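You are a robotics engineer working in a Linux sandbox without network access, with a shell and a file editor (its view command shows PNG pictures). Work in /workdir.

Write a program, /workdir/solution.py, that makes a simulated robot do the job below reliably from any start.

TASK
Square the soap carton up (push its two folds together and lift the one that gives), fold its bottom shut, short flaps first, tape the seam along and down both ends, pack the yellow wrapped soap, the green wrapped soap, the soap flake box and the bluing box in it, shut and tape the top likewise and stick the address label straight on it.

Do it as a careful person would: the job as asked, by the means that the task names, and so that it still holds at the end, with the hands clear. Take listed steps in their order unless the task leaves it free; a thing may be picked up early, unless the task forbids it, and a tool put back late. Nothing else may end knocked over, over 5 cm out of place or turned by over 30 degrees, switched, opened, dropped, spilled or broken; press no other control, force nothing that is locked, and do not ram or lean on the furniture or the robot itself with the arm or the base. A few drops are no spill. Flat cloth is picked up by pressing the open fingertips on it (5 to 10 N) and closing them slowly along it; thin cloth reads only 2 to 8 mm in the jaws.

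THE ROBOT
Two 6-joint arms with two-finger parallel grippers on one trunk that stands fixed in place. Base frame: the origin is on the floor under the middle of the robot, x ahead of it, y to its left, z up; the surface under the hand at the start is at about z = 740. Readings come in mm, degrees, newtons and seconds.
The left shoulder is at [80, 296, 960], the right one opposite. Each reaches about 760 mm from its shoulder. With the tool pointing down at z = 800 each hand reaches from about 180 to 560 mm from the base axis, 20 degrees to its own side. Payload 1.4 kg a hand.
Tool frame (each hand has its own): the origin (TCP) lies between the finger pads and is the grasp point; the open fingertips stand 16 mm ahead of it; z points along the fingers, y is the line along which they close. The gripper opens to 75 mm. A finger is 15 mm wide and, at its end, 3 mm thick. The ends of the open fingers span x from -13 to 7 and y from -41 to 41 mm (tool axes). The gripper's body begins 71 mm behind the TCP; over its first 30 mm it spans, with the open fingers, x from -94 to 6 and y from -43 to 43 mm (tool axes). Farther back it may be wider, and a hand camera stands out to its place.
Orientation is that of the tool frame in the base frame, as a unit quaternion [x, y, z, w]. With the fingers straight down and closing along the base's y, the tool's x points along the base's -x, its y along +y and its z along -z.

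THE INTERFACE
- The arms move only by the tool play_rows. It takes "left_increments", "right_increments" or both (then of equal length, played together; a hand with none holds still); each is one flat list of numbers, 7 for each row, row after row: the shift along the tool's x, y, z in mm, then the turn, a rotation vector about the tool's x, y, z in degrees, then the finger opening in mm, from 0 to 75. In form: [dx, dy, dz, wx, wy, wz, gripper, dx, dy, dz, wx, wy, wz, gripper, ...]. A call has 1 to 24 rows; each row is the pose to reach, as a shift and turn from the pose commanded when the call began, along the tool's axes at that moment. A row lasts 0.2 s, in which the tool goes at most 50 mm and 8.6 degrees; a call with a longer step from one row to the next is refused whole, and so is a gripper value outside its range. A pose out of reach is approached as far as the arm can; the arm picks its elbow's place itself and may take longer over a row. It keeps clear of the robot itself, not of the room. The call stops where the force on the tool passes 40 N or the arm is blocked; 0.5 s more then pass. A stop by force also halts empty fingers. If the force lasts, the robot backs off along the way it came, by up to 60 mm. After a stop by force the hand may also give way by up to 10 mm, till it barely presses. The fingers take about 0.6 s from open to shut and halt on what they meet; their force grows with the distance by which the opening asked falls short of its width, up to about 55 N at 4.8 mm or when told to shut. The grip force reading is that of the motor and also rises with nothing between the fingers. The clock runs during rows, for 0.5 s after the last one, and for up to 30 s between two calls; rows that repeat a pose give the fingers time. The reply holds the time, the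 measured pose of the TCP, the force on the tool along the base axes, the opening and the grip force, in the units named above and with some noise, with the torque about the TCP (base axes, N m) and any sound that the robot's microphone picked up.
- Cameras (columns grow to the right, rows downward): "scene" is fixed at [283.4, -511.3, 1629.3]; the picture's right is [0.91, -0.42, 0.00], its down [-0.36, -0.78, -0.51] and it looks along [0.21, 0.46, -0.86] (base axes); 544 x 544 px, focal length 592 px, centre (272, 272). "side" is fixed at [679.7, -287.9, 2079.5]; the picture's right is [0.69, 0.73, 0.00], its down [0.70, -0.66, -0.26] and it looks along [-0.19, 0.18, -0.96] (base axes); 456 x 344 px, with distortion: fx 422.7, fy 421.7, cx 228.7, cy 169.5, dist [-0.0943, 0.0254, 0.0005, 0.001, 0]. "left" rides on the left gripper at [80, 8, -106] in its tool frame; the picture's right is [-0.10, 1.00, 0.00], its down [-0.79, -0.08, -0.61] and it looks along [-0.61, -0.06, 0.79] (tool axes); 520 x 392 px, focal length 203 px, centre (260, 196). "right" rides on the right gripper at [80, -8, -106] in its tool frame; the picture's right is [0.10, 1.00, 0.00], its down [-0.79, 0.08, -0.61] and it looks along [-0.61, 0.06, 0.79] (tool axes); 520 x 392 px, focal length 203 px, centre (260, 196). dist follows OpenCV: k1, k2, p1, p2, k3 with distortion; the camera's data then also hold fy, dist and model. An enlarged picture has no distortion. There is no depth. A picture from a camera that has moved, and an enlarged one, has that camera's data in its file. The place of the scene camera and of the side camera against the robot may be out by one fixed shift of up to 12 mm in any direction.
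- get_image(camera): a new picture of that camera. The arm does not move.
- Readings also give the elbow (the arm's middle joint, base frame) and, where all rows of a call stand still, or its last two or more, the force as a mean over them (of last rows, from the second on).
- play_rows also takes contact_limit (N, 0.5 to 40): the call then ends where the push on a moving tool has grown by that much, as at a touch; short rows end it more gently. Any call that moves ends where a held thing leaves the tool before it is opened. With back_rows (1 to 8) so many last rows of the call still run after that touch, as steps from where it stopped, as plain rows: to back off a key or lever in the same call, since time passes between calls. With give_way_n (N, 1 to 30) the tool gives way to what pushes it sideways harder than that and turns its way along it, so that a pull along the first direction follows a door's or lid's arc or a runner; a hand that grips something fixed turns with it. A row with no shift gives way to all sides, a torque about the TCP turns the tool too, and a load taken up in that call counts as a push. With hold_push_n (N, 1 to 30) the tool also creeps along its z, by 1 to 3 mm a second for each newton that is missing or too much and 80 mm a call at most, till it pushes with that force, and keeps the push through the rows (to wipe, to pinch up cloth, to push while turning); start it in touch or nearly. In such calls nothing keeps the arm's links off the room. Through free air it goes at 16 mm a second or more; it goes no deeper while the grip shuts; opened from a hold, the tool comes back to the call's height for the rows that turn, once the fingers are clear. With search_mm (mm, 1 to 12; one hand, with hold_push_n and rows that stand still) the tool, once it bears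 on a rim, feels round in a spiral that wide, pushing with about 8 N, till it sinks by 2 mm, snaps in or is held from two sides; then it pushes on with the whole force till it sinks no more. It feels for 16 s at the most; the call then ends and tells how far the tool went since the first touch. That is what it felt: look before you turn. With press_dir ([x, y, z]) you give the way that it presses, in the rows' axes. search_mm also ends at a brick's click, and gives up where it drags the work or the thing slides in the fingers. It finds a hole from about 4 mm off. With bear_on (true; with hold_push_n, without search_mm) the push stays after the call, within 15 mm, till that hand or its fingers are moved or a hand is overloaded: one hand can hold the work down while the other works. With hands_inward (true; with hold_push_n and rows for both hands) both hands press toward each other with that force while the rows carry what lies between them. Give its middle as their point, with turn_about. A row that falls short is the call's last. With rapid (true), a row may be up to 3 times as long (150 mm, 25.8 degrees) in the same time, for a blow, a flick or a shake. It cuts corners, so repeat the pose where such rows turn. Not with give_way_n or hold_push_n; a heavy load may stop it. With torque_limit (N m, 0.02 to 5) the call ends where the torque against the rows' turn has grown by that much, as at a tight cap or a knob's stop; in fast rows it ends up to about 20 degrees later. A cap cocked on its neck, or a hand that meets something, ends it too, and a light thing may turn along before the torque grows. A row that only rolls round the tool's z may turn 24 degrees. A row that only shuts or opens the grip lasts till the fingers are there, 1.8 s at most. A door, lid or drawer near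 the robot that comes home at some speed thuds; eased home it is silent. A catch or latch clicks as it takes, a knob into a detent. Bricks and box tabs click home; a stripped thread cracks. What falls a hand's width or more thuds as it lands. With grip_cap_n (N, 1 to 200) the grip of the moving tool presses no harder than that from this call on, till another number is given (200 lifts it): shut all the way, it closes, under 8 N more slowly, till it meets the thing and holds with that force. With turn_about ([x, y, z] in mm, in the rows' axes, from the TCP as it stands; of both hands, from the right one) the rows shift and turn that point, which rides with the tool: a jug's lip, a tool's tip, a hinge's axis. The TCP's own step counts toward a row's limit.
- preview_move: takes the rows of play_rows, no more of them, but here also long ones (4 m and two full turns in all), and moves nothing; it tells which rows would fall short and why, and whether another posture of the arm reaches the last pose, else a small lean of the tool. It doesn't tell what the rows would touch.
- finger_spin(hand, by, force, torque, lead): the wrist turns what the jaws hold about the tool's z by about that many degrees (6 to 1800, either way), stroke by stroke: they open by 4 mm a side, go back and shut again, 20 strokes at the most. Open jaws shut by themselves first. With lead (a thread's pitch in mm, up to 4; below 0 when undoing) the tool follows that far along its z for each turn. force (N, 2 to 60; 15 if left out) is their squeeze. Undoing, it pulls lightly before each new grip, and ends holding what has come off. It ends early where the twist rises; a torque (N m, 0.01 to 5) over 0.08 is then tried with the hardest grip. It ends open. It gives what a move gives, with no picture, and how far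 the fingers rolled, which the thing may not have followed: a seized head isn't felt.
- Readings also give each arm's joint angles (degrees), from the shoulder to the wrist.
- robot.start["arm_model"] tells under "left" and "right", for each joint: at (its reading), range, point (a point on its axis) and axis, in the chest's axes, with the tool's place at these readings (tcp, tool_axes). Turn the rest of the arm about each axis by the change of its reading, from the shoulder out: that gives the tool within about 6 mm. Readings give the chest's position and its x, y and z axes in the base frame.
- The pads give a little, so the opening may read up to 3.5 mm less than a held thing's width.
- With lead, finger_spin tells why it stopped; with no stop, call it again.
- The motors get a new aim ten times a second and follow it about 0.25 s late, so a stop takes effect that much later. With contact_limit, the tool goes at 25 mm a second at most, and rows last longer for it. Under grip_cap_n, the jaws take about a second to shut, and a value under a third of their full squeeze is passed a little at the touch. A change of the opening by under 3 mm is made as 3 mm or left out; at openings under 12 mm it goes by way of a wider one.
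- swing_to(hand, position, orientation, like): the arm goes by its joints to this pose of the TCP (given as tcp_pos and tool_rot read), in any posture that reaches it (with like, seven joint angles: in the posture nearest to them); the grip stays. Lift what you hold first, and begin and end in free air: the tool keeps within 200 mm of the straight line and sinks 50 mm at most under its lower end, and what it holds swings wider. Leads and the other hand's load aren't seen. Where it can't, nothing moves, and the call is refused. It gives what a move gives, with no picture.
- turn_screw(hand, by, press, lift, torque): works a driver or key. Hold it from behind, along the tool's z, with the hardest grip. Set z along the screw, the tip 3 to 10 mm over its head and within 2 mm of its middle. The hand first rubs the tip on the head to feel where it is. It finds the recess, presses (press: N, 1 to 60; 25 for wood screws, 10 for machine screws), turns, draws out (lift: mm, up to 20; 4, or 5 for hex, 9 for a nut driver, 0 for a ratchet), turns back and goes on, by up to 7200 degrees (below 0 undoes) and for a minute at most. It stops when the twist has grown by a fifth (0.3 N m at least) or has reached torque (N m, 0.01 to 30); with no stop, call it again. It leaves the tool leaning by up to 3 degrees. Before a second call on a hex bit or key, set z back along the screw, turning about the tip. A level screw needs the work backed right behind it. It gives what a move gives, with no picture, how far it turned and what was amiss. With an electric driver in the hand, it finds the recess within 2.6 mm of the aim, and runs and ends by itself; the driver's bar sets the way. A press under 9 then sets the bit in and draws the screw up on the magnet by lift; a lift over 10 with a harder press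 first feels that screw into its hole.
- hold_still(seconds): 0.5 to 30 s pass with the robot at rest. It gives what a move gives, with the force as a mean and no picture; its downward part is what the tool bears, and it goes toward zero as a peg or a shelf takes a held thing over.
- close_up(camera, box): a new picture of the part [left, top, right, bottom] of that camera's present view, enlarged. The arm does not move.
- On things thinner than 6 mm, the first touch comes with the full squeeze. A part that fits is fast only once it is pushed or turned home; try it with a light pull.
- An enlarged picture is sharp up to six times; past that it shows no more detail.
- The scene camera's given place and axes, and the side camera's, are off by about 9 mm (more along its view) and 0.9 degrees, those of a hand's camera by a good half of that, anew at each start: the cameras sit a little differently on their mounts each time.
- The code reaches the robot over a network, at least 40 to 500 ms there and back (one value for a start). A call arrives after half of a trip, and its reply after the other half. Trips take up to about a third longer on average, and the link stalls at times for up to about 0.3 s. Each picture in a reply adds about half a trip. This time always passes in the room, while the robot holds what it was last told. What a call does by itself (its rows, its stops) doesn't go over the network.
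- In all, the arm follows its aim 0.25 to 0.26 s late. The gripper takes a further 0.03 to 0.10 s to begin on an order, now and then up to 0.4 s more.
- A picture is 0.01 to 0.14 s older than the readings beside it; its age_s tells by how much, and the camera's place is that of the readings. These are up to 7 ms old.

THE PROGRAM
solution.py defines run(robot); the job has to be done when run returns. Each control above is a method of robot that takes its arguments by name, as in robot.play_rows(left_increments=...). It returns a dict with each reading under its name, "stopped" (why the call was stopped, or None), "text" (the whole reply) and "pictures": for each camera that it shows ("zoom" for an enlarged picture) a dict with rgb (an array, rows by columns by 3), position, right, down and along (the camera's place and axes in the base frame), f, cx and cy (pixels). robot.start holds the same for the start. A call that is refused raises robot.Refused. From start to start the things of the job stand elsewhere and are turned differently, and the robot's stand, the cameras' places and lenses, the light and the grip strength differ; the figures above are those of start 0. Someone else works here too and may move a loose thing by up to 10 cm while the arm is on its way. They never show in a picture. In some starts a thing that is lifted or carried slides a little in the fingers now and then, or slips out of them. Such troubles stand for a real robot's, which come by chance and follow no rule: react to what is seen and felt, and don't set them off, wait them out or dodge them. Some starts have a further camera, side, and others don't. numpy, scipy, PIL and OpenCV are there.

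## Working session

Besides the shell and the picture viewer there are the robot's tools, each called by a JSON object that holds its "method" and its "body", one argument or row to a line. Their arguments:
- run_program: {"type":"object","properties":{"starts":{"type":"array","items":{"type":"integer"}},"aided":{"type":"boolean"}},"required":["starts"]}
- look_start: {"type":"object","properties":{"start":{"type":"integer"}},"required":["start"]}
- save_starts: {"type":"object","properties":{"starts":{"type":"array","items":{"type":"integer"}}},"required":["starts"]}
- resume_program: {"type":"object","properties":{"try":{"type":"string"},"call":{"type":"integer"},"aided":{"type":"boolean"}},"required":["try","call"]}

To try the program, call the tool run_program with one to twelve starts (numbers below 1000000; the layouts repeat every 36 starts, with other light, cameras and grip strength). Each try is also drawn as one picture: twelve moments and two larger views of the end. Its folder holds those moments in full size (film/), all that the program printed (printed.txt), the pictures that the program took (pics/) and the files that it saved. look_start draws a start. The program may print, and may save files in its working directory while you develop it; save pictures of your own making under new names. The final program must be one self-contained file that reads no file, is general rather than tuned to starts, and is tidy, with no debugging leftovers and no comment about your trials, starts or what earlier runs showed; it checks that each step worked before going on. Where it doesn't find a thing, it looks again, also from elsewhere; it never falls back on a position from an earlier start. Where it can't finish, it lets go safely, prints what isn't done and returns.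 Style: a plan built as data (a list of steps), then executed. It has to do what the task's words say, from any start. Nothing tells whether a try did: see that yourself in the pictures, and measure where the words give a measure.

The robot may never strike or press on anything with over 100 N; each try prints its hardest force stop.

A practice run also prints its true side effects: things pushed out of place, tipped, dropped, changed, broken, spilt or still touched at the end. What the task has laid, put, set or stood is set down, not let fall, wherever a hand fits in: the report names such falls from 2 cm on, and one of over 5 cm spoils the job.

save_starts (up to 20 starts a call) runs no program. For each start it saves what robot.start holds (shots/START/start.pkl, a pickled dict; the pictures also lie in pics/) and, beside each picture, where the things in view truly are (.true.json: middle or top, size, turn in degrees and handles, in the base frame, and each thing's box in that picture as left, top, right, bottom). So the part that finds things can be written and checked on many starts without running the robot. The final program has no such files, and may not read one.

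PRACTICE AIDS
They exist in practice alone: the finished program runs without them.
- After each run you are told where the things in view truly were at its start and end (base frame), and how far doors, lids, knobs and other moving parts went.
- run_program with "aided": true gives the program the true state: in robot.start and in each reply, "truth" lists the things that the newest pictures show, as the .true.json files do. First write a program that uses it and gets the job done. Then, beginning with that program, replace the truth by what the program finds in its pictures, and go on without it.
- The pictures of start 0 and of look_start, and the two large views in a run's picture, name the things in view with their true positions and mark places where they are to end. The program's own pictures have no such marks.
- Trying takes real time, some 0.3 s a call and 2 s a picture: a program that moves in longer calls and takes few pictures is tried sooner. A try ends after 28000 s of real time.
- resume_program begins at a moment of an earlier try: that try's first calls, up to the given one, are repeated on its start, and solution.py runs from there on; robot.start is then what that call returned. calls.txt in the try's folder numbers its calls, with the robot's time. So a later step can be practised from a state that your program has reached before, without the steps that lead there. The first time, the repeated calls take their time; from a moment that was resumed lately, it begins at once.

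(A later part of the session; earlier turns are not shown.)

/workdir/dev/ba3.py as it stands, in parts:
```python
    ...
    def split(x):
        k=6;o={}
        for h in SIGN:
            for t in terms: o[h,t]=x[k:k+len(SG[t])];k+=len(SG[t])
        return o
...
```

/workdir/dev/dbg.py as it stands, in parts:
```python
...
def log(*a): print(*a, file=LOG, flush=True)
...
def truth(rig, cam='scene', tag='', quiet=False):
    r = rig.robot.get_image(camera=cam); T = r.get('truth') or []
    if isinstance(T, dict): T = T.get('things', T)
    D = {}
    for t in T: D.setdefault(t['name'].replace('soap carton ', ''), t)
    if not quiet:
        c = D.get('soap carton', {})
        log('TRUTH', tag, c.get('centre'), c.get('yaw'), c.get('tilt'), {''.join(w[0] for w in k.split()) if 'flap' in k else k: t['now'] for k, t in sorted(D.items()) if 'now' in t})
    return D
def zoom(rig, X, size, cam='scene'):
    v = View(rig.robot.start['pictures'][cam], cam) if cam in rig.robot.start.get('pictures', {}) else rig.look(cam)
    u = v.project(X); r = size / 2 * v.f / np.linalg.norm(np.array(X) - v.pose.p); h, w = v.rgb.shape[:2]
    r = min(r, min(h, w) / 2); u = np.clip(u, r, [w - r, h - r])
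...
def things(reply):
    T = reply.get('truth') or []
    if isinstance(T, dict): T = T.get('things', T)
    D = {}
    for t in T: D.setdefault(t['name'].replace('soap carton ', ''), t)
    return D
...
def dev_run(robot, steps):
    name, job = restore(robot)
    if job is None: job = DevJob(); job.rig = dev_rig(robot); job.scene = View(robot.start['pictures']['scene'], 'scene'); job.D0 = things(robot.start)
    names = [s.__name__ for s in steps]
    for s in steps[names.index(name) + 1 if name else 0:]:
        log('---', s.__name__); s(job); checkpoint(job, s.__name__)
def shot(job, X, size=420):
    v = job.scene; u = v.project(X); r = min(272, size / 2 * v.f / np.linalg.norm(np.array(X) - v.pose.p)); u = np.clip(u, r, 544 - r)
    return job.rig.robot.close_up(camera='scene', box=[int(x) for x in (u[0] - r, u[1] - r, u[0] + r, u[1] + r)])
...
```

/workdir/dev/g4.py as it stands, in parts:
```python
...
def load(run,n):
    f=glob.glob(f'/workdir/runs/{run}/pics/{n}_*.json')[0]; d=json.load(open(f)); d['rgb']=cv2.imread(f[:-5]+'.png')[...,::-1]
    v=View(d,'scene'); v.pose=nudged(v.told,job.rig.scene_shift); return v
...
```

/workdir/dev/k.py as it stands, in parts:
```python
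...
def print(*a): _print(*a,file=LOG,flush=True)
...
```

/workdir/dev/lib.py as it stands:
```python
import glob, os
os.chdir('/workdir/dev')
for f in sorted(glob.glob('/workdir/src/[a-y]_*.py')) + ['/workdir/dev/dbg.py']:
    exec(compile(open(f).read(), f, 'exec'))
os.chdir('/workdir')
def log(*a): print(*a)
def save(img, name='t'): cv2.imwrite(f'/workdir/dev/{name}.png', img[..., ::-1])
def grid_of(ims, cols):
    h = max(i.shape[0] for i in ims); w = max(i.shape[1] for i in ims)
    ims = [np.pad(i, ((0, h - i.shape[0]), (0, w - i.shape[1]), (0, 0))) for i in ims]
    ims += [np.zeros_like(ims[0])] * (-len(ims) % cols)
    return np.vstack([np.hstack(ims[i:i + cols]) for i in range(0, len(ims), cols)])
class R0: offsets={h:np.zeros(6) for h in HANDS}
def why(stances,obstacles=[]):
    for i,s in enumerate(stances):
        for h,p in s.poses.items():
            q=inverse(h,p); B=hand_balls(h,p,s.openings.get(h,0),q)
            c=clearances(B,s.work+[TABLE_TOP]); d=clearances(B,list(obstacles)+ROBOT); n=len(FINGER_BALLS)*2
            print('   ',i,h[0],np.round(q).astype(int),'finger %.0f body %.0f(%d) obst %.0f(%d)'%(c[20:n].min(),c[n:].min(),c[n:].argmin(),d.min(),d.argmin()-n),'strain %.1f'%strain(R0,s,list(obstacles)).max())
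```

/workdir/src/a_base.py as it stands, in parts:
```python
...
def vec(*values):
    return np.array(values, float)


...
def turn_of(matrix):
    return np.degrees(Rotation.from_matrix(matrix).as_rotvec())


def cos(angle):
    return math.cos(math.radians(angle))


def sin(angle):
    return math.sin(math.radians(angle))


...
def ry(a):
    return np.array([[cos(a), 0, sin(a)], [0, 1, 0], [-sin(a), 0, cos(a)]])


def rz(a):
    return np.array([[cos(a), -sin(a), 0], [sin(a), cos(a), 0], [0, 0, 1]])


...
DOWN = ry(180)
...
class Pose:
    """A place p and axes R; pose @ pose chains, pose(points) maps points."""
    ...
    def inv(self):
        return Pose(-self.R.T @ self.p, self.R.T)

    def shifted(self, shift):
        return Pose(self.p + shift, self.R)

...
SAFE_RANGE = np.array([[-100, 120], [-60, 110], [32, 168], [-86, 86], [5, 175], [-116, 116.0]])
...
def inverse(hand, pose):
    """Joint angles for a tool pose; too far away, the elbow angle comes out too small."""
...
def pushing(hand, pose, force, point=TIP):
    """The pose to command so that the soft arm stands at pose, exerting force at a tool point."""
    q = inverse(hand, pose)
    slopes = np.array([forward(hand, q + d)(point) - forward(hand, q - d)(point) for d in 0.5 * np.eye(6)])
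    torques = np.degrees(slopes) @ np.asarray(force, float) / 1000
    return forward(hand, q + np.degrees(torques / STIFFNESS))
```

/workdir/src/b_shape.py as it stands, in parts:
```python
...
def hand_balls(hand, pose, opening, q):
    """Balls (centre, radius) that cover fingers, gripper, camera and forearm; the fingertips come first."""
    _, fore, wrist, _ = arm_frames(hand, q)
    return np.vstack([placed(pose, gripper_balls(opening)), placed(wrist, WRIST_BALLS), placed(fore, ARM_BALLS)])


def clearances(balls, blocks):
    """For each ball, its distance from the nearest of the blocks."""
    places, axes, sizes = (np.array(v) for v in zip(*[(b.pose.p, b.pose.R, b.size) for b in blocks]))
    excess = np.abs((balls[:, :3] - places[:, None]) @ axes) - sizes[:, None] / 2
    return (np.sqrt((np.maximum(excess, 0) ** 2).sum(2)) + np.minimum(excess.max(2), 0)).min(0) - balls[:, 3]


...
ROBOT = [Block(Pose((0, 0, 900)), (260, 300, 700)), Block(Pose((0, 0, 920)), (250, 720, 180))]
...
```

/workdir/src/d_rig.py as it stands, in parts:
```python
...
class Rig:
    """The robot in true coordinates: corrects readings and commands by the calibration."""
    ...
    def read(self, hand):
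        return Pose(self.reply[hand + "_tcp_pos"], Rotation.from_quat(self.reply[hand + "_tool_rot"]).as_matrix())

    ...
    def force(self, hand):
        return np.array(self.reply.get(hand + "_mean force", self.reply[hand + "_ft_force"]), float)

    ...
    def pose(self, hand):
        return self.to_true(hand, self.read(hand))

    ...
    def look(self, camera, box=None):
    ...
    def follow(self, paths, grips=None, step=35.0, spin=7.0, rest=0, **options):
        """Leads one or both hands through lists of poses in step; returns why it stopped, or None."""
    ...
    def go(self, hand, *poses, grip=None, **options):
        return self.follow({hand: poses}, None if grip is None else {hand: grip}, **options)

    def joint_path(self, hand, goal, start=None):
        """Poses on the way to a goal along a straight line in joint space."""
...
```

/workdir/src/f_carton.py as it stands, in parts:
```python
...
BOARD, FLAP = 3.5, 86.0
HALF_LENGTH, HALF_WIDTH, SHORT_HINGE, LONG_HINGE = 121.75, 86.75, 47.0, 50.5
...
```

View /workdir/dev/t.png

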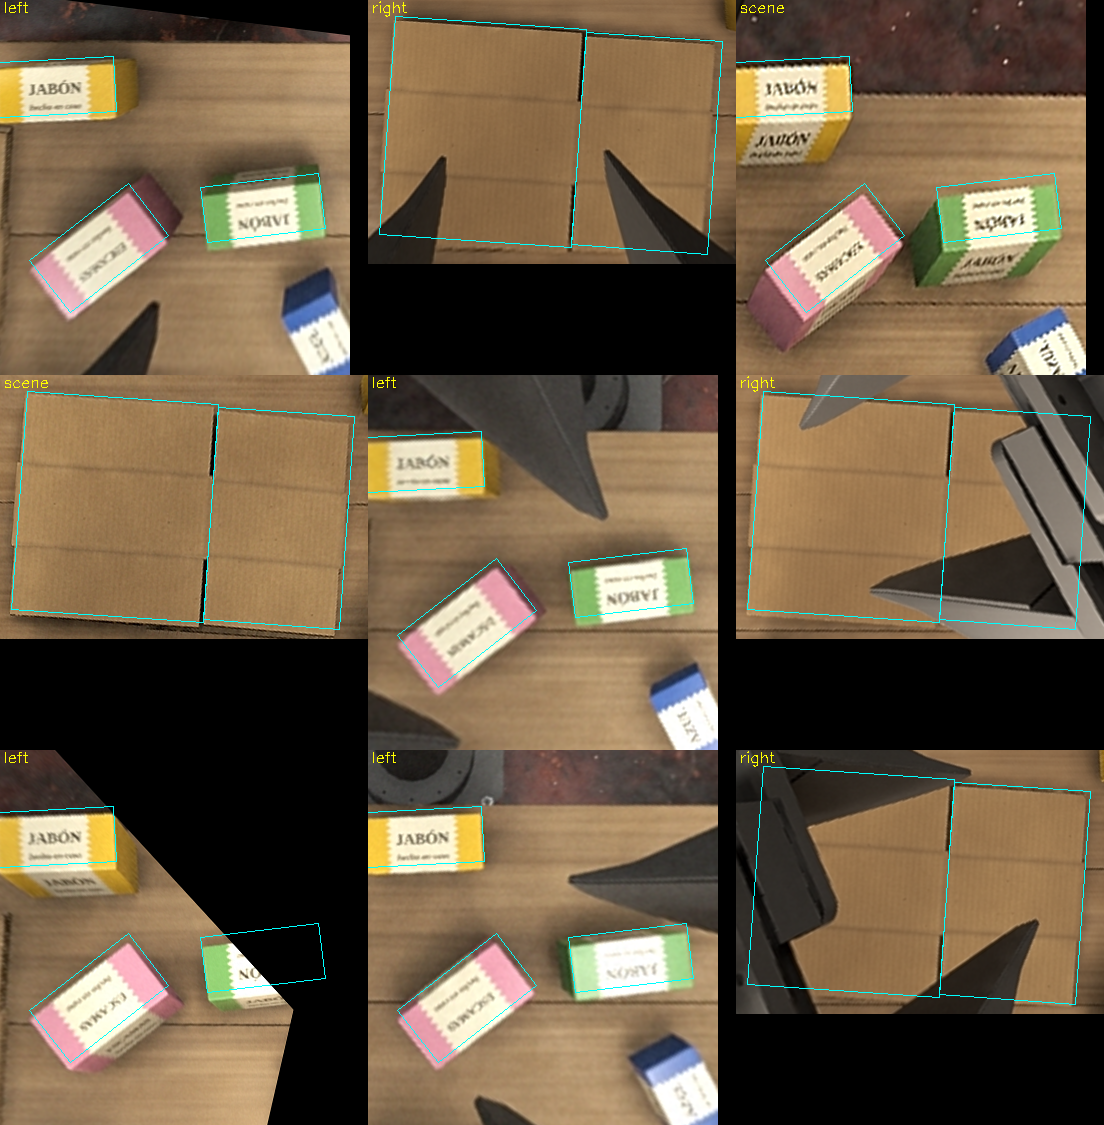

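```bash
cd /workdir && python3 - <<'EOF'
s=open('dev/dbg.py').read()
s=s.replace("""    r = rig.robot.get_image(camera=cam); T = r.get('truth') or []
    if isinstance(T, dict): T = T.get('things', T)
    D = {}
    for t in T: D.setdefault(t['name'].replace('soap carton ', ''), t)
""","""    D = things(rig.robot.get_image(camera=cam))
""")
s=s.replace("""    for t in T: D.setdefault(t['name'].replace('soap carton ', ''), t)
    return D
def wall_angle""","""    for t in T:
        t = dict(t); name = t['name'].replace('soap carton ', '')
        if 'centre' in t: t['centre'] = np.round(MINE(t['centre']), 1).tolist()
        if name == 'wrapped soap' and name in D: name += ' 2'
        D.setdefault(name, t)
    return D
MINE = Pose((8.5, -3.3, 0), rz(0.55))
def wall_angle""")
open('dev/dbg.py','w').write(s)
EOF
cat > dev/e23.py <<'EOF'
def s_gun(job): pass
def gunflat(x,y,yaw,z=872): return Pose((x,y,z),rz(yaw))
def gp(job,G,F=(0,0,0)):
    P=G@job.T; pt=job.T.inv().p
    P=pushing('right',P,vec(0,0,4.5),job.T.inv()((-120,50,0)))
    return pushing('right',P,F,pt).shifted(getattr(job,'corr',0))
def tg(job,tag=''):
    rig=job.rig; r=shot(job,(rig.pose('right')@job.T.inv()).p,200); D=things(r)
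    G=rig.pose('right')@job.T.inv(); g=D['red tape gun']; c=D['soap carton']
    log(tag,'roller',G.p,turn_of(G.R),'true',(Pose(g['centre'],rz(g['yaw']+.55))((141.5,-50.5,0))),g['tilt'],'F',rig.force('right'),rig.reply['right_moment'],'carton',c['centre'],c['yaw'],[l for l in rig.reply['text'].split('\n') if not l.startswith(('left_', 'right_', 'chest', 'time')) and 'allow a turn' not in l])
    for k,t in D.items():
        if 'tape' in k and 'gun' not in k: log('    ',t)
    return Pose(c['centre'],rz(c['yaw']+90.55))
def s_press(job):
    rig=job.rig; g=truth(rig,quiet=True)['red tape gun']; G=Pose(g['centre'],rz(g['yaw']+.55))((141.5,-50.5,0)); old=rig.pose('right')@job.T.inv()
    job.T=Pose(G,old.R).inv()@rig.pose('right'); log(job.T.p)
    W=tg(job,'start'); H=rig.aim['left']
    rig.go('right',gp(job,gunflat(*W((-40,-160,0))[:2],60)),gp(job,gunflat(*W((25,-155,0))[:2],65)),step=20)
    for F in (3,6,10):
        at=lambda d,gap=0: gunflat(*W((d,-135.5-gap,0))[:2],65)
        rig.go('right',gp(job,at(25,15)),gp(job,at(25,2)),step=12)
        rig.follow({'right':[gp(job,at(25),(0,F,0))],'left':[pushing('left',H,(0,-.6*F,0))]},step=8,rest=4); tg(job,'pressed %d'%F)
        rig.go('right',gp(job,at(55),(2,F,0)),step=8,rest=2); tg(job,'rolled')
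        rig.follow({'right':[gp(job,at(75,22))],'left':[H]},step=10,rest=2); W=tg(job,'off')
def run(robot): dev_run(robot,[s_gun,s_press])
EOF
./mk dev/e23.py
```

```text
16:06:52
```

{"method": "resume_program", "body": {
  "try": "035_start0",
  "call": 68,
  "aided": true
}}

```text
start 0: the program ran to its end; ended at 166 s after 25 calls; force stops 0; side effects: soap carton front bottom is still touched; parcel gun is still touched; picture: runs/036_start0/film.png
truly, at the start (base frame, mm): soap carton middle [400.0, -65.0, 742.0], turned -90.0 degrees; wrapped soap middle [345.0, 318.0, 759.0], turned -5.0 degrees; soap carton inside top [355.0, -65.0, 828.0], turned -90.0 degrees; wrapped soap middle [252.0, 228.0, 759.0], turned -19.0 degrees; soap flake box middle [425.0, 140.0, 759.0], turned 0.0 degrees; bluing box middle [449.0, 272.0, 756.0], turned -96.0 degrees; address label middle [545.0, 195.0, 815.0], turned -90.0 degrees; soap carton left bottom flap middle [310.0, -30.0, 749.0], turned to 0.0 degrees (shut 90.0, open 0.0); soap carton front bottom flap middle [306.0, -65.0, 742.0], turned to 0.0 degrees (shut 90.0, open 0.0); soap carton left wall middle [400.0, -30.0, 749.0], turned to 2.0 degrees (shut 90.0, open 0.0); soap carton left top flap middle [490.0, -30.0, 749.0], turned to 0.0 degrees (shut 90.0, open 0.0); soap carton back bottom flap middle [306.0, -235.0, 752.0], turned to 0.0 degrees (shut 90.0, open 0.0); soap carton front top flap middle [494.0, -65.0, 742.0], turned to 0.0 degrees (shut 90.0, open 0.0); soap carton back wall middle [400.0, -235.0, 752.0], turned to 178.0 degrees (shut 90.0, open 0.0); soap carton right bottom flap middle [310.0, -270.0, 745.0], turned to -0.0 degrees (shut 90.0, open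 0.0); label feeder middle [571.0, 195.0, 777.0], turned -90.0 degrees
truly, at the end (base frame, mm): soap carton middle [406.0, -103.0, 876.0], turned -87.0 degrees; wrapped soap middle [345.0, 318.0, 759.0], turned -5.0 degrees; soap carton inside top [493.0, -99.0, 921.0], turned -87.0 degrees; wrapped soap middle [252.0, 228.0, 759.0], turned -19.0 degrees; soap flake box middle [425.0, 140.0, 759.0], turned 0.0 degrees; bluing box middle [449.0, 272.0, 756.0], turned -96.0 degrees; address label middle [545.0, 195.0, 815.0], turned -90.0 degrees; soap carton front bottom flap middle [406.0, -103.0, 970.0], turned to 0.1 degrees (shut 90.0, open 0.0); red tape gun middle [372.0, -369.0, 872.0], turned 64.0 degrees; soap carton left bottom flap middle [491.0, -17.0, 925.0], turned to 87.5 degrees (shut 90.0, open 0.0); soap carton left wall middle [487.0, 26.0, 876.0], turned to 92.1 degrees (shut 90.0, open 0.0); soap carton right bottom flap middle [495.0, -174.0, 925.0], turned to 87.3 degrees (shut 90.0, open 0.0); soap carton back bottom flap middle [580.0, -88.0, 970.0], turned to -1.3 degrees (shut 90.0, open 0.0); soap carton front top flap middle [404.0, -103.0, 783.0], turned to -3.8 degrees (shut 90.0, open 0.0); soap carton back wall middle [580.0, -88.0, 876.0], turned to 87.9 degrees (shut 90.0, open 0.0); soap carton left top flap middle [487.0, 26.0, 786.0], turned to -0.0 degrees (shut 90.0, open 0.0)
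truly, parts that move: soap carton left bottom flap turns from 90 (shut) to 0 (open) degrees: 0 at the start, 0 to 87.6 on the way, 87.5 at the end; soap carton front bottom flap turns from 90 (shut) to 0 (open) degrees: 0 at the start, -1.4 to 0.2 on the way, 0.1 at the end; soap carton left wall turns from 90 (shut) to 0 (open) degrees: 2 at the start, 2 to 92.1 on the way, 92.1 at the end; soap carton left top flap turns from 90 (shut) to 0 (open) degrees: 0 at the start, 0 to 0 on the way, -0 at the end; soap carton back bottom flap turns from 90 (shut) to 0 (open) degrees: 0 at the start, -1.4 to 0 on the way, -1.3 at the end; soap carton front top flap turns from 90 (shut) to 0 (open) degrees: 0 at the start, -4.3 to 1 on the way, -3.8 at the end; soap carton back wall turns from 90 (shut) to 0 (open) degrees: 178 at the start, 87.9 to 178 on the way, 87.9 at the end; soap carton right bottom flap turns from 90 (shut) to 0 (open) degrees: -0 at the start, -0 to 87.4 on the way, 87.3 at the end
```

```bash
cd /workdir && N=90 ./last 3 480 zoom 9
```

```text
16:09:34
runs/036_start0
RESTORED s_gun /workdir/dev/ck/127.40_400_219.pkl 0.6
--- s_press
[-204.3   26.5   -5.7]
start roller [ 362.6 -169.6  866. ] [-0.2  0.1 59.8] true [ 362.6 -169.6  866. ] 5 F [-1.7  0.7 -4. ] [-0.31, 0.11, -0.01] carton [407.5, -105.5, 876.0] -89.0 []
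pressed 3 roller [ 434.7 -240.8  872.7] [ 0.7 -0.1 65.2] true [ 436.4 -243.3  871. ] 5 F [ 2.6 -6.2 -4.1] [-0.15, 0.07, -0.41] carton [407.5, -105.5, 876.0] -89.0 []
rolled roller [ 474.6 -239.2  879.3] [-0.5 -2.2 64.9] true [ 474.3 -240.9  874. ] 5 F [-4.2 -1.3 -4.9] [-0.39, 0.18, -0.11] carton [408.5, -105.5, 876.0] -89.0 []
off roller [ 487.5 -262.4  873.8] [ 0.  -0.3 64.7] true [ 487.5 -261.8  872. ] 5 F [-4.2  2.2 -4.4] [-0.33, 0.09, -0.01] carton [408.5, -105.5, 876.0] -89.0 []
pressed 6 roller [ 433.1 -238.4  872.6] [ 0.7 -0.1 65.9] true [ 436.3 -242.3  871. ] 5 F [ 2.8 -8.7 -3.9] [-0.19, 0.15, -0.63] carton [408.5, -105.5, 876.0] -89.0 []
rolled roller [ 470.6 -236.2  877. ] [-0.  -1.5 65.3] true [ 471.3 -239.   873. ] 5 F [-3.9 -4.3 -4.2] [-0.44, 0.22, -0.39] carton [410.5, -105.4, 876.0] -89.0 []
off roller [ 487.5 -261.8  873.2] [-0.2 -0.1 65. ] true [ 488.5 -261.8  872. ] 6 F [-4.3  2.4 -4.6] [-0.35, 0.09, -0.06] carton [410.5, -105.4, 876.0] -89.0 []
pressed 10 roller [ 434.3 -236.6  872.9] [ 1.1 -0.3 65.9] true [ 438.3 -241.3  870. ] 5 F [  0.8 -10.4  -3.6] [-0.29, 0.1, -1.03] carton [410.5, -105.4, 876.0] -89.0 []
rolled roller [ 466.5 -231.3  876. ] [ 0.5 -0.8 66.7] true [ 468.4 -235.2  872. ] 5 F [-5.3 -7.8 -4.8] [-0.44, 0.26, -0.58] carton [416.5, -102.4, 876.0] -87.0 []
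off roller [ 489.7 -262.6  872.7] [ 0.2  0.1 64.2] true [ 490.4 -262.6  872. ] 6 F [-3.4  1.9 -4.3] [-0.34, 0.12, 0.0] carton [415.5, -102.4, 876.0] -87.0 []
CHECKPOINT s_press t=165.70
```

View /workdir/dev/t.png

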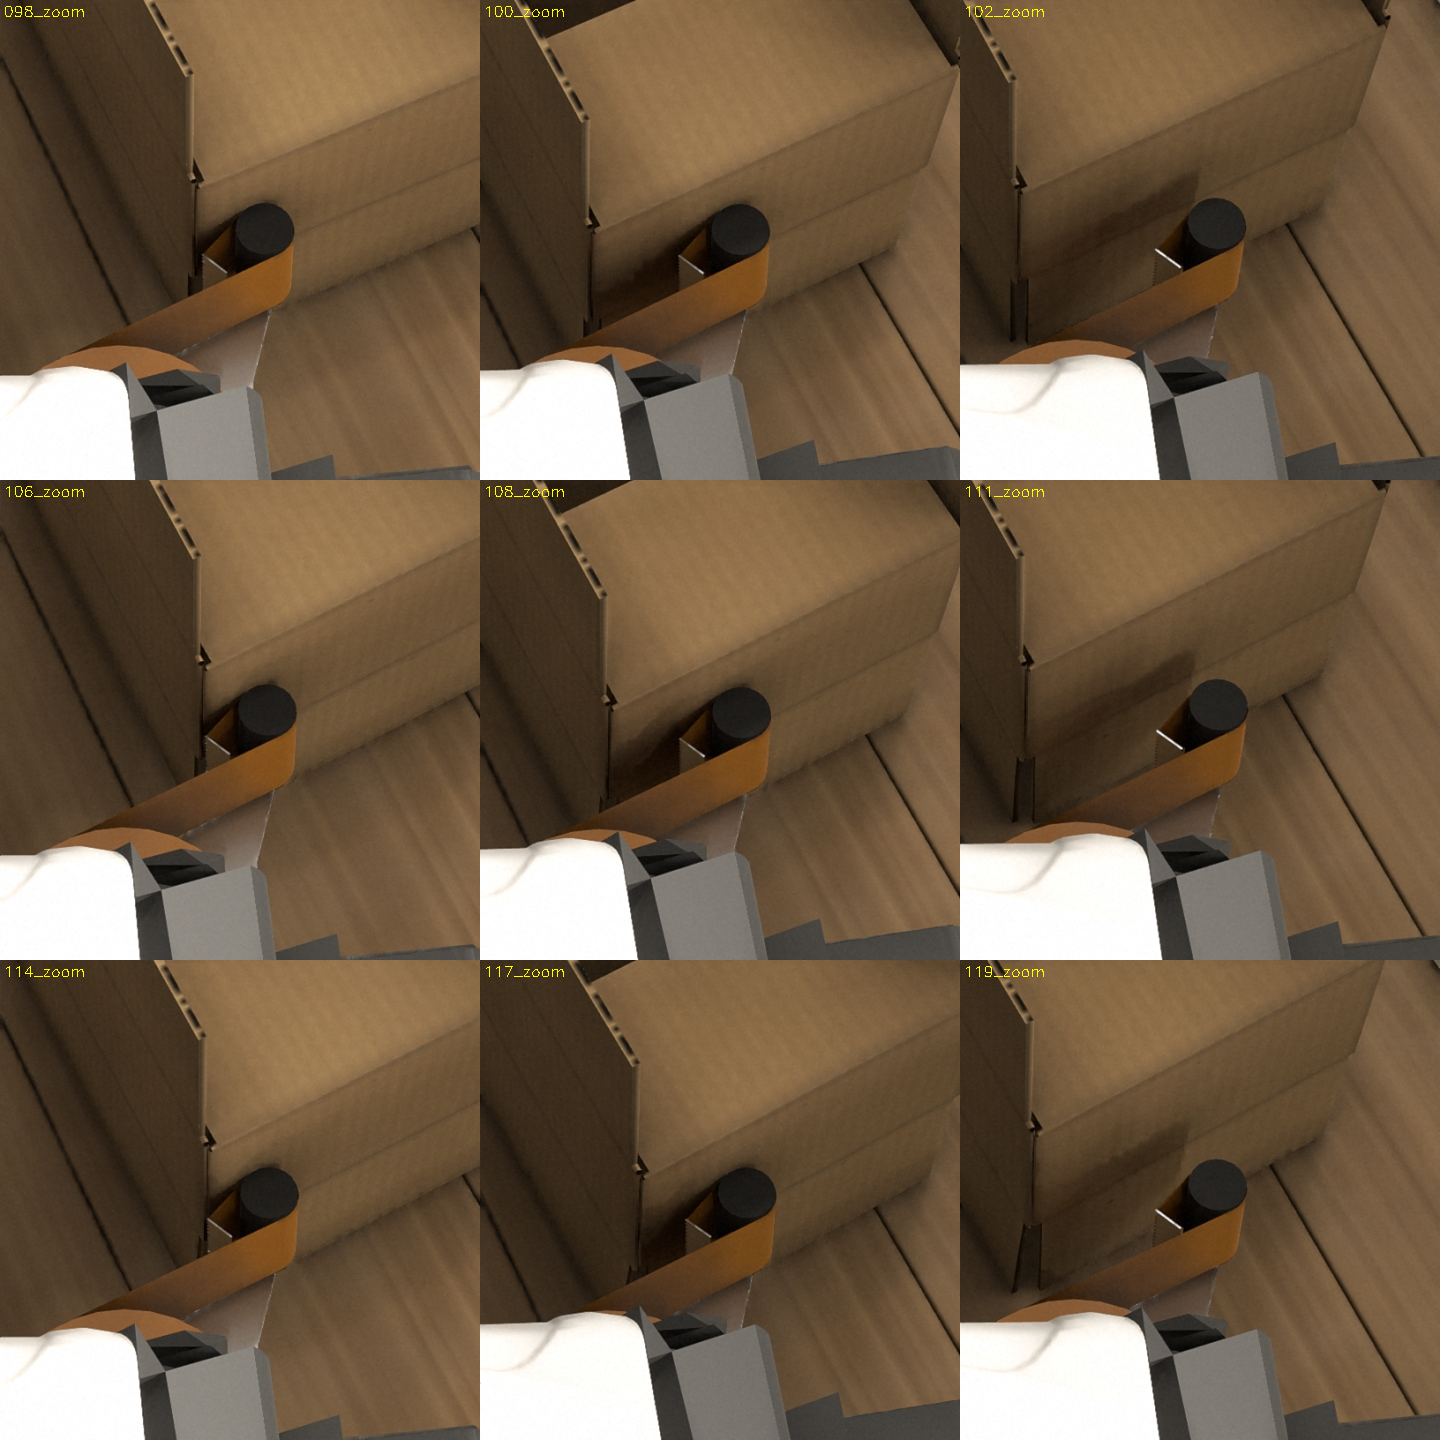

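```bash
cd /workdir && grep hold runs/036_start0/calls.txt | tail -1; python3 - <<'EOF'
s=open('dev/e23.py').read()
s=s[:s.index('def s_press')]+'''def s_press(job): pass
def s_more(job):
    rig=job.rig; W=tg(job,'start'); H=rig.aim['left']; F=6
    for yaw,d0,d1 in ((42,30,60),(65,65,25)):
        at=lambda d,gap=0: gunflat(*W((d,-135.5-gap,0))[:2],yaw)
        rig.go('right',gp(job,at(d0,20)),gp(job,at(d0,2)),step=15)
        rig.follow({'right':[gp(job,at(d0),(0,F,0))],'left':[pushing('left',H,(0,-.6*F,0))]},step=8,rest=8); tg(job,'pressed %d'%yaw)
        rig.go('right',gp(job,at(d1),(2*np.sign(d1-d0),F,0)),step=8,rest=2)
        rig.follow({'right':[gp(job,at(d1+15,25))],'left':[H]},step=10,rest=2); W=tg(job,'off')
    at=lambda d,gap=0: gunflat(*W((-14-gap,d,0))[:2],68)
    rig.go('right',gp(job,gunflat(*W((-45,-160,0))[:2],60)),gp(job,at(-100,30)),gp(job,at(10,25)),gp(job,at(10,2)),step=20)
    rig.follow({'right':[gp(job,at(10),(F,0,0))],'left':[pushing('left',H,(-.6*F,0,0))]},step=8,rest=8); tg(job,'pressed near')
    rig.go('right',gp(job,at(-40),(F,-2,0)),step=8,rest=2); tg(job,'rolled')
    rig.follow({'right':[gp(job,at(-70,30))],'left':[H]},step=10,rest=2); W=tg(job,'off'); rig.look('left')
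def run(robot): dev_run(robot,[s_press,s_more])
'''
open('dev/e24.py','w').write(s)
EOF
./mk dev/e24.py
```

```text
93 165.7 s hold_still
16:11:58
```

{"method": "resume_program", "body": {
  "try": "036_start0",
  "call": 93,
  "aided": true
}}

```text
start 0: the program ran to its end; ended at 208 s after 22 calls; force stops 0; side effects: soap carton front bottom is still touched; parcel gun is still touched; picture: runs/037_start0/film.png
truly, at the start (base frame, mm): soap carton middle [400.0, -65.0, 742.0], turned -90.0 degrees; wrapped soap middle [345.0, 318.0, 759.0], turned -5.0 degrees; soap carton inside top [355.0, -65.0, 828.0], turned -90.0 degrees; wrapped soap middle [252.0, 228.0, 759.0], turned -19.0 degrees; soap flake box middle [425.0, 140.0, 759.0], turned 0.0 degrees; bluing box middle [449.0, 272.0, 756.0], turned -96.0 degrees; address label middle [545.0, 195.0, 815.0], turned -90.0 degrees; soap carton left bottom flap middle [310.0, -30.0, 749.0], turned to 0.0 degrees (shut 90.0, open 0.0); soap carton front bottom flap middle [306.0, -65.0, 742.0], turned to 0.0 degrees (shut 90.0, open 0.0); soap carton left wall middle [400.0, -30.0, 749.0], turned to 2.0 degrees (shut 90.0, open 0.0); soap carton left top flap middle [490.0, -30.0, 749.0], turned to 0.0 degrees (shut 90.0, open 0.0); soap carton back bottom flap middle [306.0, -235.0, 752.0], turned to 0.0 degrees (shut 90.0, open 0.0); soap carton front top flap middle [494.0, -65.0, 742.0], turned to 0.0 degrees (shut 90.0, open 0.0); soap carton back wall middle [400.0, -235.0, 752.0], turned to 178.0 degrees (shut 90.0, open 0.0); soap carton right bottom flap middle [310.0, -270.0, 745.0], turned to -0.0 degrees (shut 90.0, open 0.0); label feeder middle [571.0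, 195.0, 777.0], turned -90.0 degrees
truly, at the end (base frame, mm): soap carton middle [405.0, -102.0, 876.0], turned -87.0 degrees; wrapped soap middle [345.0, 318.0, 759.0], turned -5.0 degrees; soap carton inside top [492.0, -99.0, 921.0], turned -87.0 degrees; wrapped soap middle [252.0, 228.0, 759.0], turned -19.0 degrees; soap flake box middle [425.0, 140.0, 759.0], turned 0.0 degrees; bluing box middle [449.0, 272.0, 756.0], turned -96.0 degrees; address label middle [545.0, 195.0, 815.0], turned -90.0 degrees; soap carton front bottom flap middle [405.0, -102.0, 970.0], turned to 0.5 degrees (shut 90.0, open 0.0); red tape gun middle [264.0, -287.0, 857.0], turned 68.0 degrees; soap carton left bottom flap middle [487.0, -23.0, 925.0], turned to 87.4 degrees (shut 90.0, open 0.0); soap carton left wall middle [487.0, 20.0, 876.0], turned to 88.1 degrees (shut 90.0, open 0.0); soap carton right bottom flap middle [497.0, -180.0, 925.0], turned to 87.3 degrees (shut 90.0, open 0.0); soap carton back bottom flap middle [580.0, -100.0, 970.0], turned to -1.2 degrees (shut 90.0, open 0.0); soap carton front top flap middle [404.0, -103.0, 783.0], turned to -2.0 degrees (shut 90.0, open 0.0); soap carton back wall middle [579.0, -100.0, 876.0], turned to 91.9 degrees (shut 90.0, open 0.0); soap carton left top flap middle [487.0, 20.0, 787.0], turned to -0.0 degrees (shut 90.0, open 0.0)
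truly, parts that move: soap carton left bottom flap turns from 90 (shut) to 0 (open) degrees: 0 at the start, 0 to 87.5 on the way, 87.4 at the end; soap carton front bottom flap turns from 90 (shut) to 0 (open) degrees: 0 at the start, 0 to 1.4 on the way, 0.5 at the end; soap carton left wall turns from 90 (shut) to 0 (open) degrees: 2 at the start, 2 to 92.1 on the way, 88.1 at the end; soap carton left top flap turns from 90 (shut) to 0 (open) degrees: 0 at the start, 0 to 0 on the way, -0 at the end; soap carton back bottom flap turns from 90 (shut) to 0 (open) degrees: 0 at the start, -1.3 to 0 on the way, -1.2 at the end; soap carton front top flap turns from 90 (shut) to 0 (open) degrees: 0 at the start, -6 to 0.6 on the way, -2 at the end; soap carton back wall turns from 90 (shut) to 0 (open) degrees: 178 at the start, 87.9 to 178 on the way, 91.9 at the end; soap carton right bottom flap turns from 90 (shut) to 0 (open) degrees: -0 at the start, -0 to 87.3 on the way, 87.3 at the end
```

```bash
cd /workdir && N=90 ./last 3 480 'zoom|left' 8
```

```text
16:15:15
runs/037_start0
RESTORED s_press /workdir/dev/ck/165.70_404_358.pkl 1.2
--- s_more
start roller [ 489.2 -262.1  872.1] [ 0.3  0.2 64.3] true [ 491.4 -261.6  866. ] 11 F [-3.3  1.5 -4.2] [-0.32, 0.09, -0.02] carton [416.5, -101.4, 876.0] -87.0 []
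pressed 42 roller [ 451.5 -232.9  873.2] [ 0.6 -0.2 42.9] true [ 453.7 -238.9  861. ] 15 F [ 1.2 -8.4 -3.5] [-0.26, 0.19, -0.97] carton [416.5, -101.4, 876.0] -87.0 []
off roller [ 499.6 -258.1  871.6] [-0.   0.3 41.9] true [ 499.9 -259.4  861. ] 16 F [-3.7  1.5 -4.8] [-0.32, 0.2, -0.05] carton [416.5, -101.4, 876.0] -87.0 []
pressed 65 roller [ 484.  -229.4  873.2] [ 1.3 -0.3 66. ] true [ 488.3 -233.8  860. ] 15 F [ 1.  -7.4 -4.5] [-0.33, 0.06, -0.65] carton [416.5, -101.4, 876.0] -87.0 []
off roller [ 468.3 -261.1  872.7] [ 0.2 -0.1 64.6] true [ 470.4 -261.8  858. ] 18 F [-4.   2.1 -4.2] [-0.29, 0.13, 0.0] carton [414.5, -101.4, 876.0] -87.0 []
pressed near roller [406.8 -96.1 874.1] [-0.  -0.4 66.4] true [404.2 -96.  859. ] 19 F [-8.2 -0.6 -4.4] [-0.24, 0.25, 0.85] carton [416.5, -101.4, 876.0] -87.0 []
rolled roller [ 412.  -154.7  870.1] [-1.   0.4 64.8] true [ 408.6 -152.8  857. ] 21 F [-3.4  1.3 -4.2] [-0.23, 0.26, 0.74] carton [416.5, -101.4, 876.0] -87.0 []
off roller [ 373.6 -174.5  873.3] [ 0.2  0.  67.8] true [ 373.9 -174.6  858. ] 20 F [ 3.4  0.  -4. ] [-0.39, 0.1, -0.01] carton [414.5, -101.4, 876.0] -87.0 []
CHECKPOINT s_more t=207.40
```

View /workdir/dev/t.png

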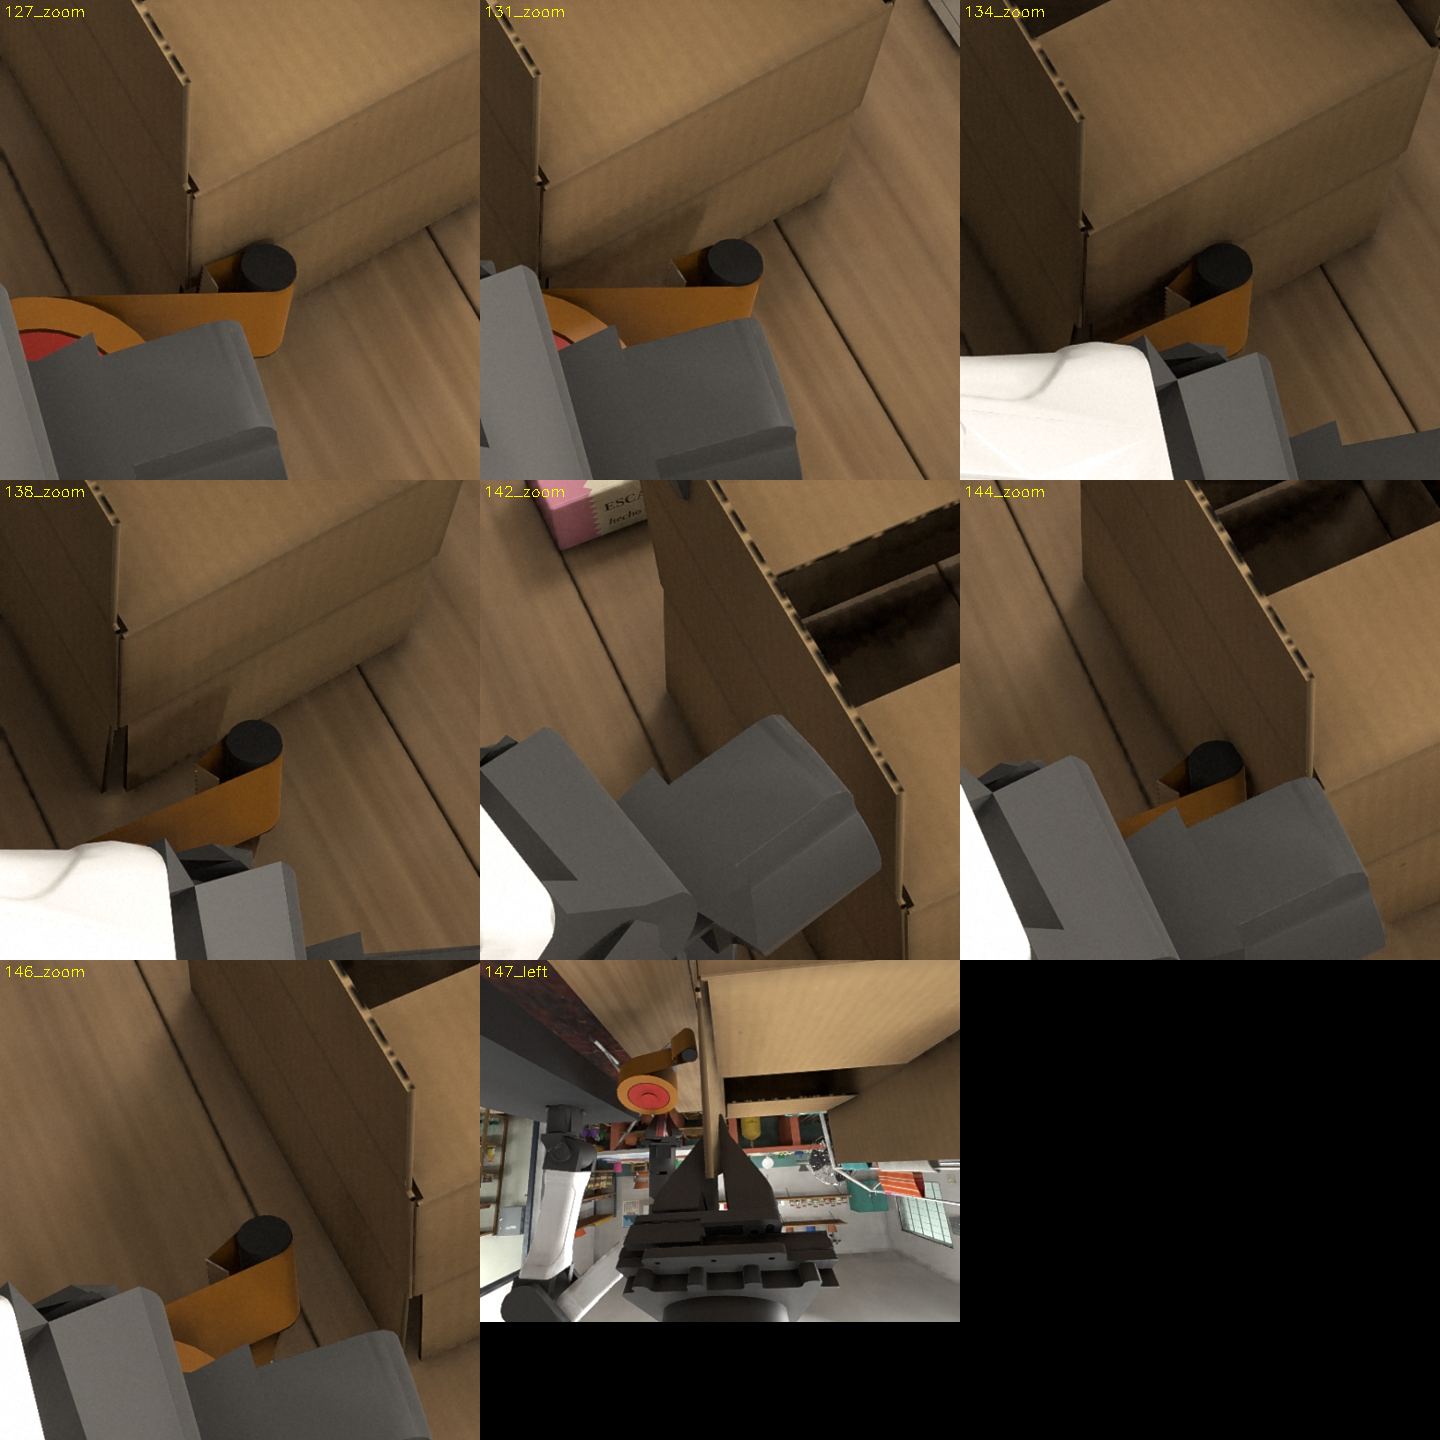

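```bash
cd /workdir
cat > src/g_gun.py <<'EOF'

# ---------------------------------------------------------------- the tape gun

# Its frame: origin in the roller, x from the handle toward the roller, z up as it lies on the table.
ROLLER, ROLL, HANDLE_Y, GUN_WEIGHT, GUN_MIDDLE = 12.0, vec(-106, 58, 0), 36.0, 4.5, vec(-125, 50, 0)
GUN_BALLS = np.array([[0, 0, z, 12] for z in (-17, 0, 17)] + [[-11, 20, z, 6] for z in (-20, 0, 20)]
                     + [[ROLL[0] + 40 * cos(a), ROLL[1] + 40 * sin(a), z, 16] for a in range(0, 360, 40) for z in (-14, 14)]
                     + [[x, HANDLE_Y, z, 13] for x in (-180, -215, -250, -284) for z in (-13, 13)]
                     + [[x, 8, -24, 6] for x in (-30, -60, -90)], float)


def gun_grasp(back, tilt, flipped):
    """The hand on the handle, in the gun's frame; flipped, its camera looks from over the roll."""
    return Pose((-back, HANDLE_Y, -4), ry(-tilt) @ DOWN @ rz(180 * flipped))


def gun_at(box, along, height, rise):
    """The gun over the seam: roller at this place against the carton's top, handle raised by rise."""
    x = vec(0, -cos(rise), -sin(rise))
    return box @ Pose((0, along, LONG_HINGE + BOARD / 2 + height), np.column_stack([x, np.cross((-1, 0, 0), x), (-1, 0, 0)]))
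EOF
cat > dev/k4.py <<'EOF'
exec(open('/workdir/dev/lib.py').read())
import sys
def margin(G,T):
    P=G@T; q=inverse('right',P); r=min((q-SAFE_RANGE[:,0]).min(),(SAFE_RANGE[:,1]-q).min())
    if r<-10: return r
    return min(r,clearances(hand_balls('right',P,22,q),ROBOT).min()-5)
keys=[(-136,-45,(80,95)),(-130,12,(70,90)),(0,12,(50,70,90)),(136,-45,(47,)),(138,-45,(68,))]
for flip,back,al in ((1,178,12),(1,200,-20),(1,260,32),(0,200,10),(0,200,45)):
    T=gun_grasp(back,al,flip); print('flip',flip,'back',back,'al',al)
    for yaw in (-15,0,15,30,45,60,75,90):
        rows=[]
        for cy in (-100,-180,-260,-340):
            row=[]
            for cx in (360,400,440,480,520,560):
                m=99
                for z in (876.5,792.25):
                    box=Pose((cx,cy,z),rz(yaw))
                    for s,dz,bs in keys:
                        m=min(m,max(margin(gun_at(box,s,dz,b),T) for b in bs))
                        if m<-9: break
                    if m<-9: break
                row.append('%3d'%m if m>-9 else '  .')
            rows.append(' '.join(row))
        if any(c.isdigit() for c in ''.join(rows)): print('  yaw %3d'%yaw,' | '.join(rows))
EOF
python3 dev/k4.py
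```

```text
flip 1 back 178 al 12
  yaw -15   .   .   .   .   .   . |   .   .   .  -1   .   . |   .   .  -6   7  20  17 |   6  11  13  23  27  30
  yaw   0   .   .   .   .   .   . |   .   .   .   .  -6  10 |   .   .   .   .   2  10 |   .  -2  11  22  22  31
  yaw  15   .   .   .   .   .   . |   .   .   .   .   .   . |   .   .   .  -8   5   8 |   .   .   1  17  24  33
  yaw  30   .   .   .   .   .   . |   .   .   .   .   .  -3 |   .   .   .   .   6  21 |   .   .   .   .   7  15
  yaw  45   .   .   .   .   .   . |   .   .   .   .   .   7 |   .   .   .   .  -7   9 |   .   .   .   .   .   2
  yaw  60   .   .   .   .   .   3 |   .   .   .   .   .   6 |   .   .   .   .   .   . |   .   .   .   .   .   .
flip 1 back 200 al -20
  yaw   0   .   .   .   .   .   . |   .   .   .   .   .   . |   .   .   .   .   .   . |   .   .   .   .   .  -7
  yaw  15   .   .   .   .   .   . |   .   .   .   .   .  -6 |   .   .   .   .   .   . |   .   .   .   .   .   .
flip 1 back 260 al 32
  yaw   0   .   .   .   .   .   . |   .   .   .   .   .   . |   .   .   .   .   .   . |   .  -6  -8  -2  11   .
  yaw  15   .   .   .   .   .   . |   .   .   .   .   .   . |   .   .   .   .   .   . |   .   .   .  -4   5  -3
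flip 0 back 200 al 10
flip 0 back 200 al 45
```

```bash
cd /workdir && cat > dev/k5.py <<'EOF'
exec(open('/workdir/dev/lib.py').read())
T=gun_grasp(178,12,1)
for c,yaw in (((450,-200),20),((500,-260),20),((450,-300),0),((440,-340),0)):
  for z in (876.5,792.25):
    print(c,yaw,z); box=Pose((*c,z),rz(yaw))
    for s,dz,b in [(-136,-45,82),(-130,12,75),(0,12,70),(136,-45,47),(138,-45,68)]:
        P=gun_at(box,s,dz,b)@T; q=inverse('right',P); B=hand_balls('right',P,22,q); d=clearances(B,ROBOT)
        print('   ',s,dz,b,P.p.round(),q.round().astype(int),'robot %.0f (%d)'%(d.min(),d.argmin()-len(B)))
EOF
python3 dev/k5.py; python3 - <<'EOF'
import pickle
s=pickle.load(open('/workdir/shots/0/start.pkl','rb'))
for j in s['arm_model']['right'].get('joints',s['arm_model']['right']) if isinstance(s['arm_model']['right'],dict) else s['arm_model']['right']: print(j)
EOF
```

```text
(450, -200) 20 876.5
    -136 -45 82 [ 504. -337. 1065.] [-15  -6 125 -14  58 -16] robot 99 (-1)
    -130 12 75 [ 494. -310. 1122.] [ -9 -13 117  -2  65 -21] robot 96 (-1)
    0 12 70 [ 445. -173. 1120.] [ 23 -21 124  -2  97 -19] robot 75 (-2)
    136 -45 47 [ 375.   19. 1038.] [ 64   7 122 -25 142 -32] robot -30 (-4)
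    138 -45 68 [ 395.  -38. 1062.] [ 53  -8 128 -16 126 -14] robot 0 (-3)
(450, -200) 20 792.25
    -136 -45 82 [ 504. -337.  981.] [-15   2 137 -36  58 -16] robot 110 (-1)
    -130 12 75 [ 494. -310. 1038.] [ -9  -9 134 -22  65 -21] robot 99 (-1)
    0 12 70 [ 445. -173. 1036.] [ 23 -17 141 -23  97 -19] robot 75 (-3)
    136 -45 47 [375.  19. 954.] [ 64  18 131 -46 142 -32] robot -25 (-5)
    138 -45 68 [395. -38. 978.] [ 53   2 140 -38 126 -14] robot 1 (-3)
(500, -260) 20 876.5
    -136 -45 82 [ 554. -397. 1065.] [-22   8 110 -12  51 -18] robot 123 (-1)
    -130 12 75 [ 544. -370. 1122.] [-17   1 105  -2  57 -23] robot 109 (-1)
    0 12 70 [ 495. -233. 1120.] [  8 -13 119  -4  82 -22] robot 103 (-4)
    136 -45 47 [ 425.  -41. 1038.] [ 52   2 129 -29 129 -36] robot 3 (-4)
    138 -45 68 [ 445.  -98. 1062.] [ 37  -9 130 -18 112 -18] robot 40 (-3)
(500, -260) 20 792.25
    -136 -45 82 [ 554. -397.  981.] [-22  15 121 -31  51 -18] robot 136 (-1)
    -130 12 75 [ 544. -370. 1038.] [-17   5 120 -21  57 -23] robot 115 (-1)
    0 12 70 [ 495. -233. 1036.] [  8  -9 135 -25  82 -22] robot 103 (-4)
    136 -45 47 [425. -41. 954.] [ 52  15 138 -51 129 -36] robot 3 (-5)
    138 -45 68 [445. -98. 978.] [ 37   1 142 -41 112 -18] robot 41 (-4)
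(450, -300) 0 876.5
    -136 -45 82 [ 454. -447. 1065.] [-30 -13 130 -14  63 -14] robot 82 (-1)
    -130 12 75 [ 454. -419. 1122.] [-22 -19 122  -1  71 -19] robot 77 (-1)
    0 12 70 [ 454. -273. 1120.] [ 13 -22 125  -1 106 -17] robot 96 (-3)
    136 -45 47 [ 454.  -69. 1038.] [ 50  11 117 -22 147 -30] robot 8 (-5)
    138 -45 68 [ 454. -129. 1062.] [ 40  -5 124 -14 133 -12] robot 37 (-3)
(450, -300) 0 792.25
    -136 -45 82 [ 454. -447.  981.] [-30  -4 144 -36  63 -14] robot 98 (-9)
    -130 12 75 [ 454. -419. 1038.] [-22 -15 139 -22  71 -19] robot 83 (-1)
    0 12 70 [ 454. -273. 1036.] [ 13 -18 142 -22 106 -17] robot 95 (-3)
    136 -45 47 [454. -69. 954.] [ 50  22 125 -41 147 -30] robot 12 (-1)
    138 -45 68 [ 454. -129.  978.] [ 40   5 137 -36 133 -12] robot 35 (-4)
(440, -340) 0 876.5
    -136 -45 82 [ 444. -487. 1065.] [-37 -10 128 -13  55 -17] robot 86 (-1)
    -130 12 75 [ 444. -459. 1122.] [-31 -17 120  -1  63 -21] robot 73 (-1)
    0 12 70 [ 444. -313. 1120.] [  3 -26 127   0  97 -19] robot 108 (-1)
    136 -45 47 [ 444. -109. 1038.] [ 47   4 126 -24 144 -31] robot 16 (-4)
    138 -45 68 [ 444. -169. 1062.] [ 35 -12 131 -15 129 -13] robot 48 (-3)
(440, -340) 0 792.25
    -136 -45 82 [ 444. -487.  981.] [-37  -1 141 -35  55 -17] robot 107 (-2)
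    -130 12 75 [ 444. -459. 1038.] [-31 -13 137 -21  63 -21] robot 82 (-1)
    0 12 70 [ 444. -313. 1036.] [  3 -22 145 -21  97 -19] robot 107 (-1)
    136 -45 47 [ 444. -109.  954.] [ 47  16 135 -46 144 -31] robot 19 (-5)
    138 -45 68 [ 444. -169.  978.] [ 35  -2 144 -38 129 -13] robot 48 (-3)
at
range
point
axis
slides
tcp
tool_axes
```

```bash
cd /workdir && cat > dev/e25.py <<'EOF'
def run(robot):
    rig=Rig(robot); T=gun_grasp(178,12,1); first=True
    rig.go('left',Pose((317,330,1000),DOWN))
    R=(gun_at(Pose((0,0,0),rz(10)),0,0,50)@T).R
    rig.go('right',*rig.joint_path('right',Pose((450,-250,1040),R)))
    out=[]
    for yaw in (0,25):
      R=(gun_at(Pose((0,0,0),rz(yaw)),0,0,47)@T).R
      for z in (950,1040,1130):
        for x in (330,360,390,420,450):
            rows=[Pose((x+40,-250,z),R)]+[Pose((x,y,z),R) for y in np.arange(-220,111,15)]
            S=[rig.told['right'].inv()@r for r in rows]
            try: r=robot.preview_move(right_increments=[float(v) for s in S for v in (*s.p,*turn_of(s.R),22)])
            except Exception as e: log('EXC',e); continue
            if first: log(r['text']); first=False
            log(yaw,z,x,r['text'][:330].replace('\n',' '))
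EOF
./mk dev/e25.py
```

```text
16:16:55
```

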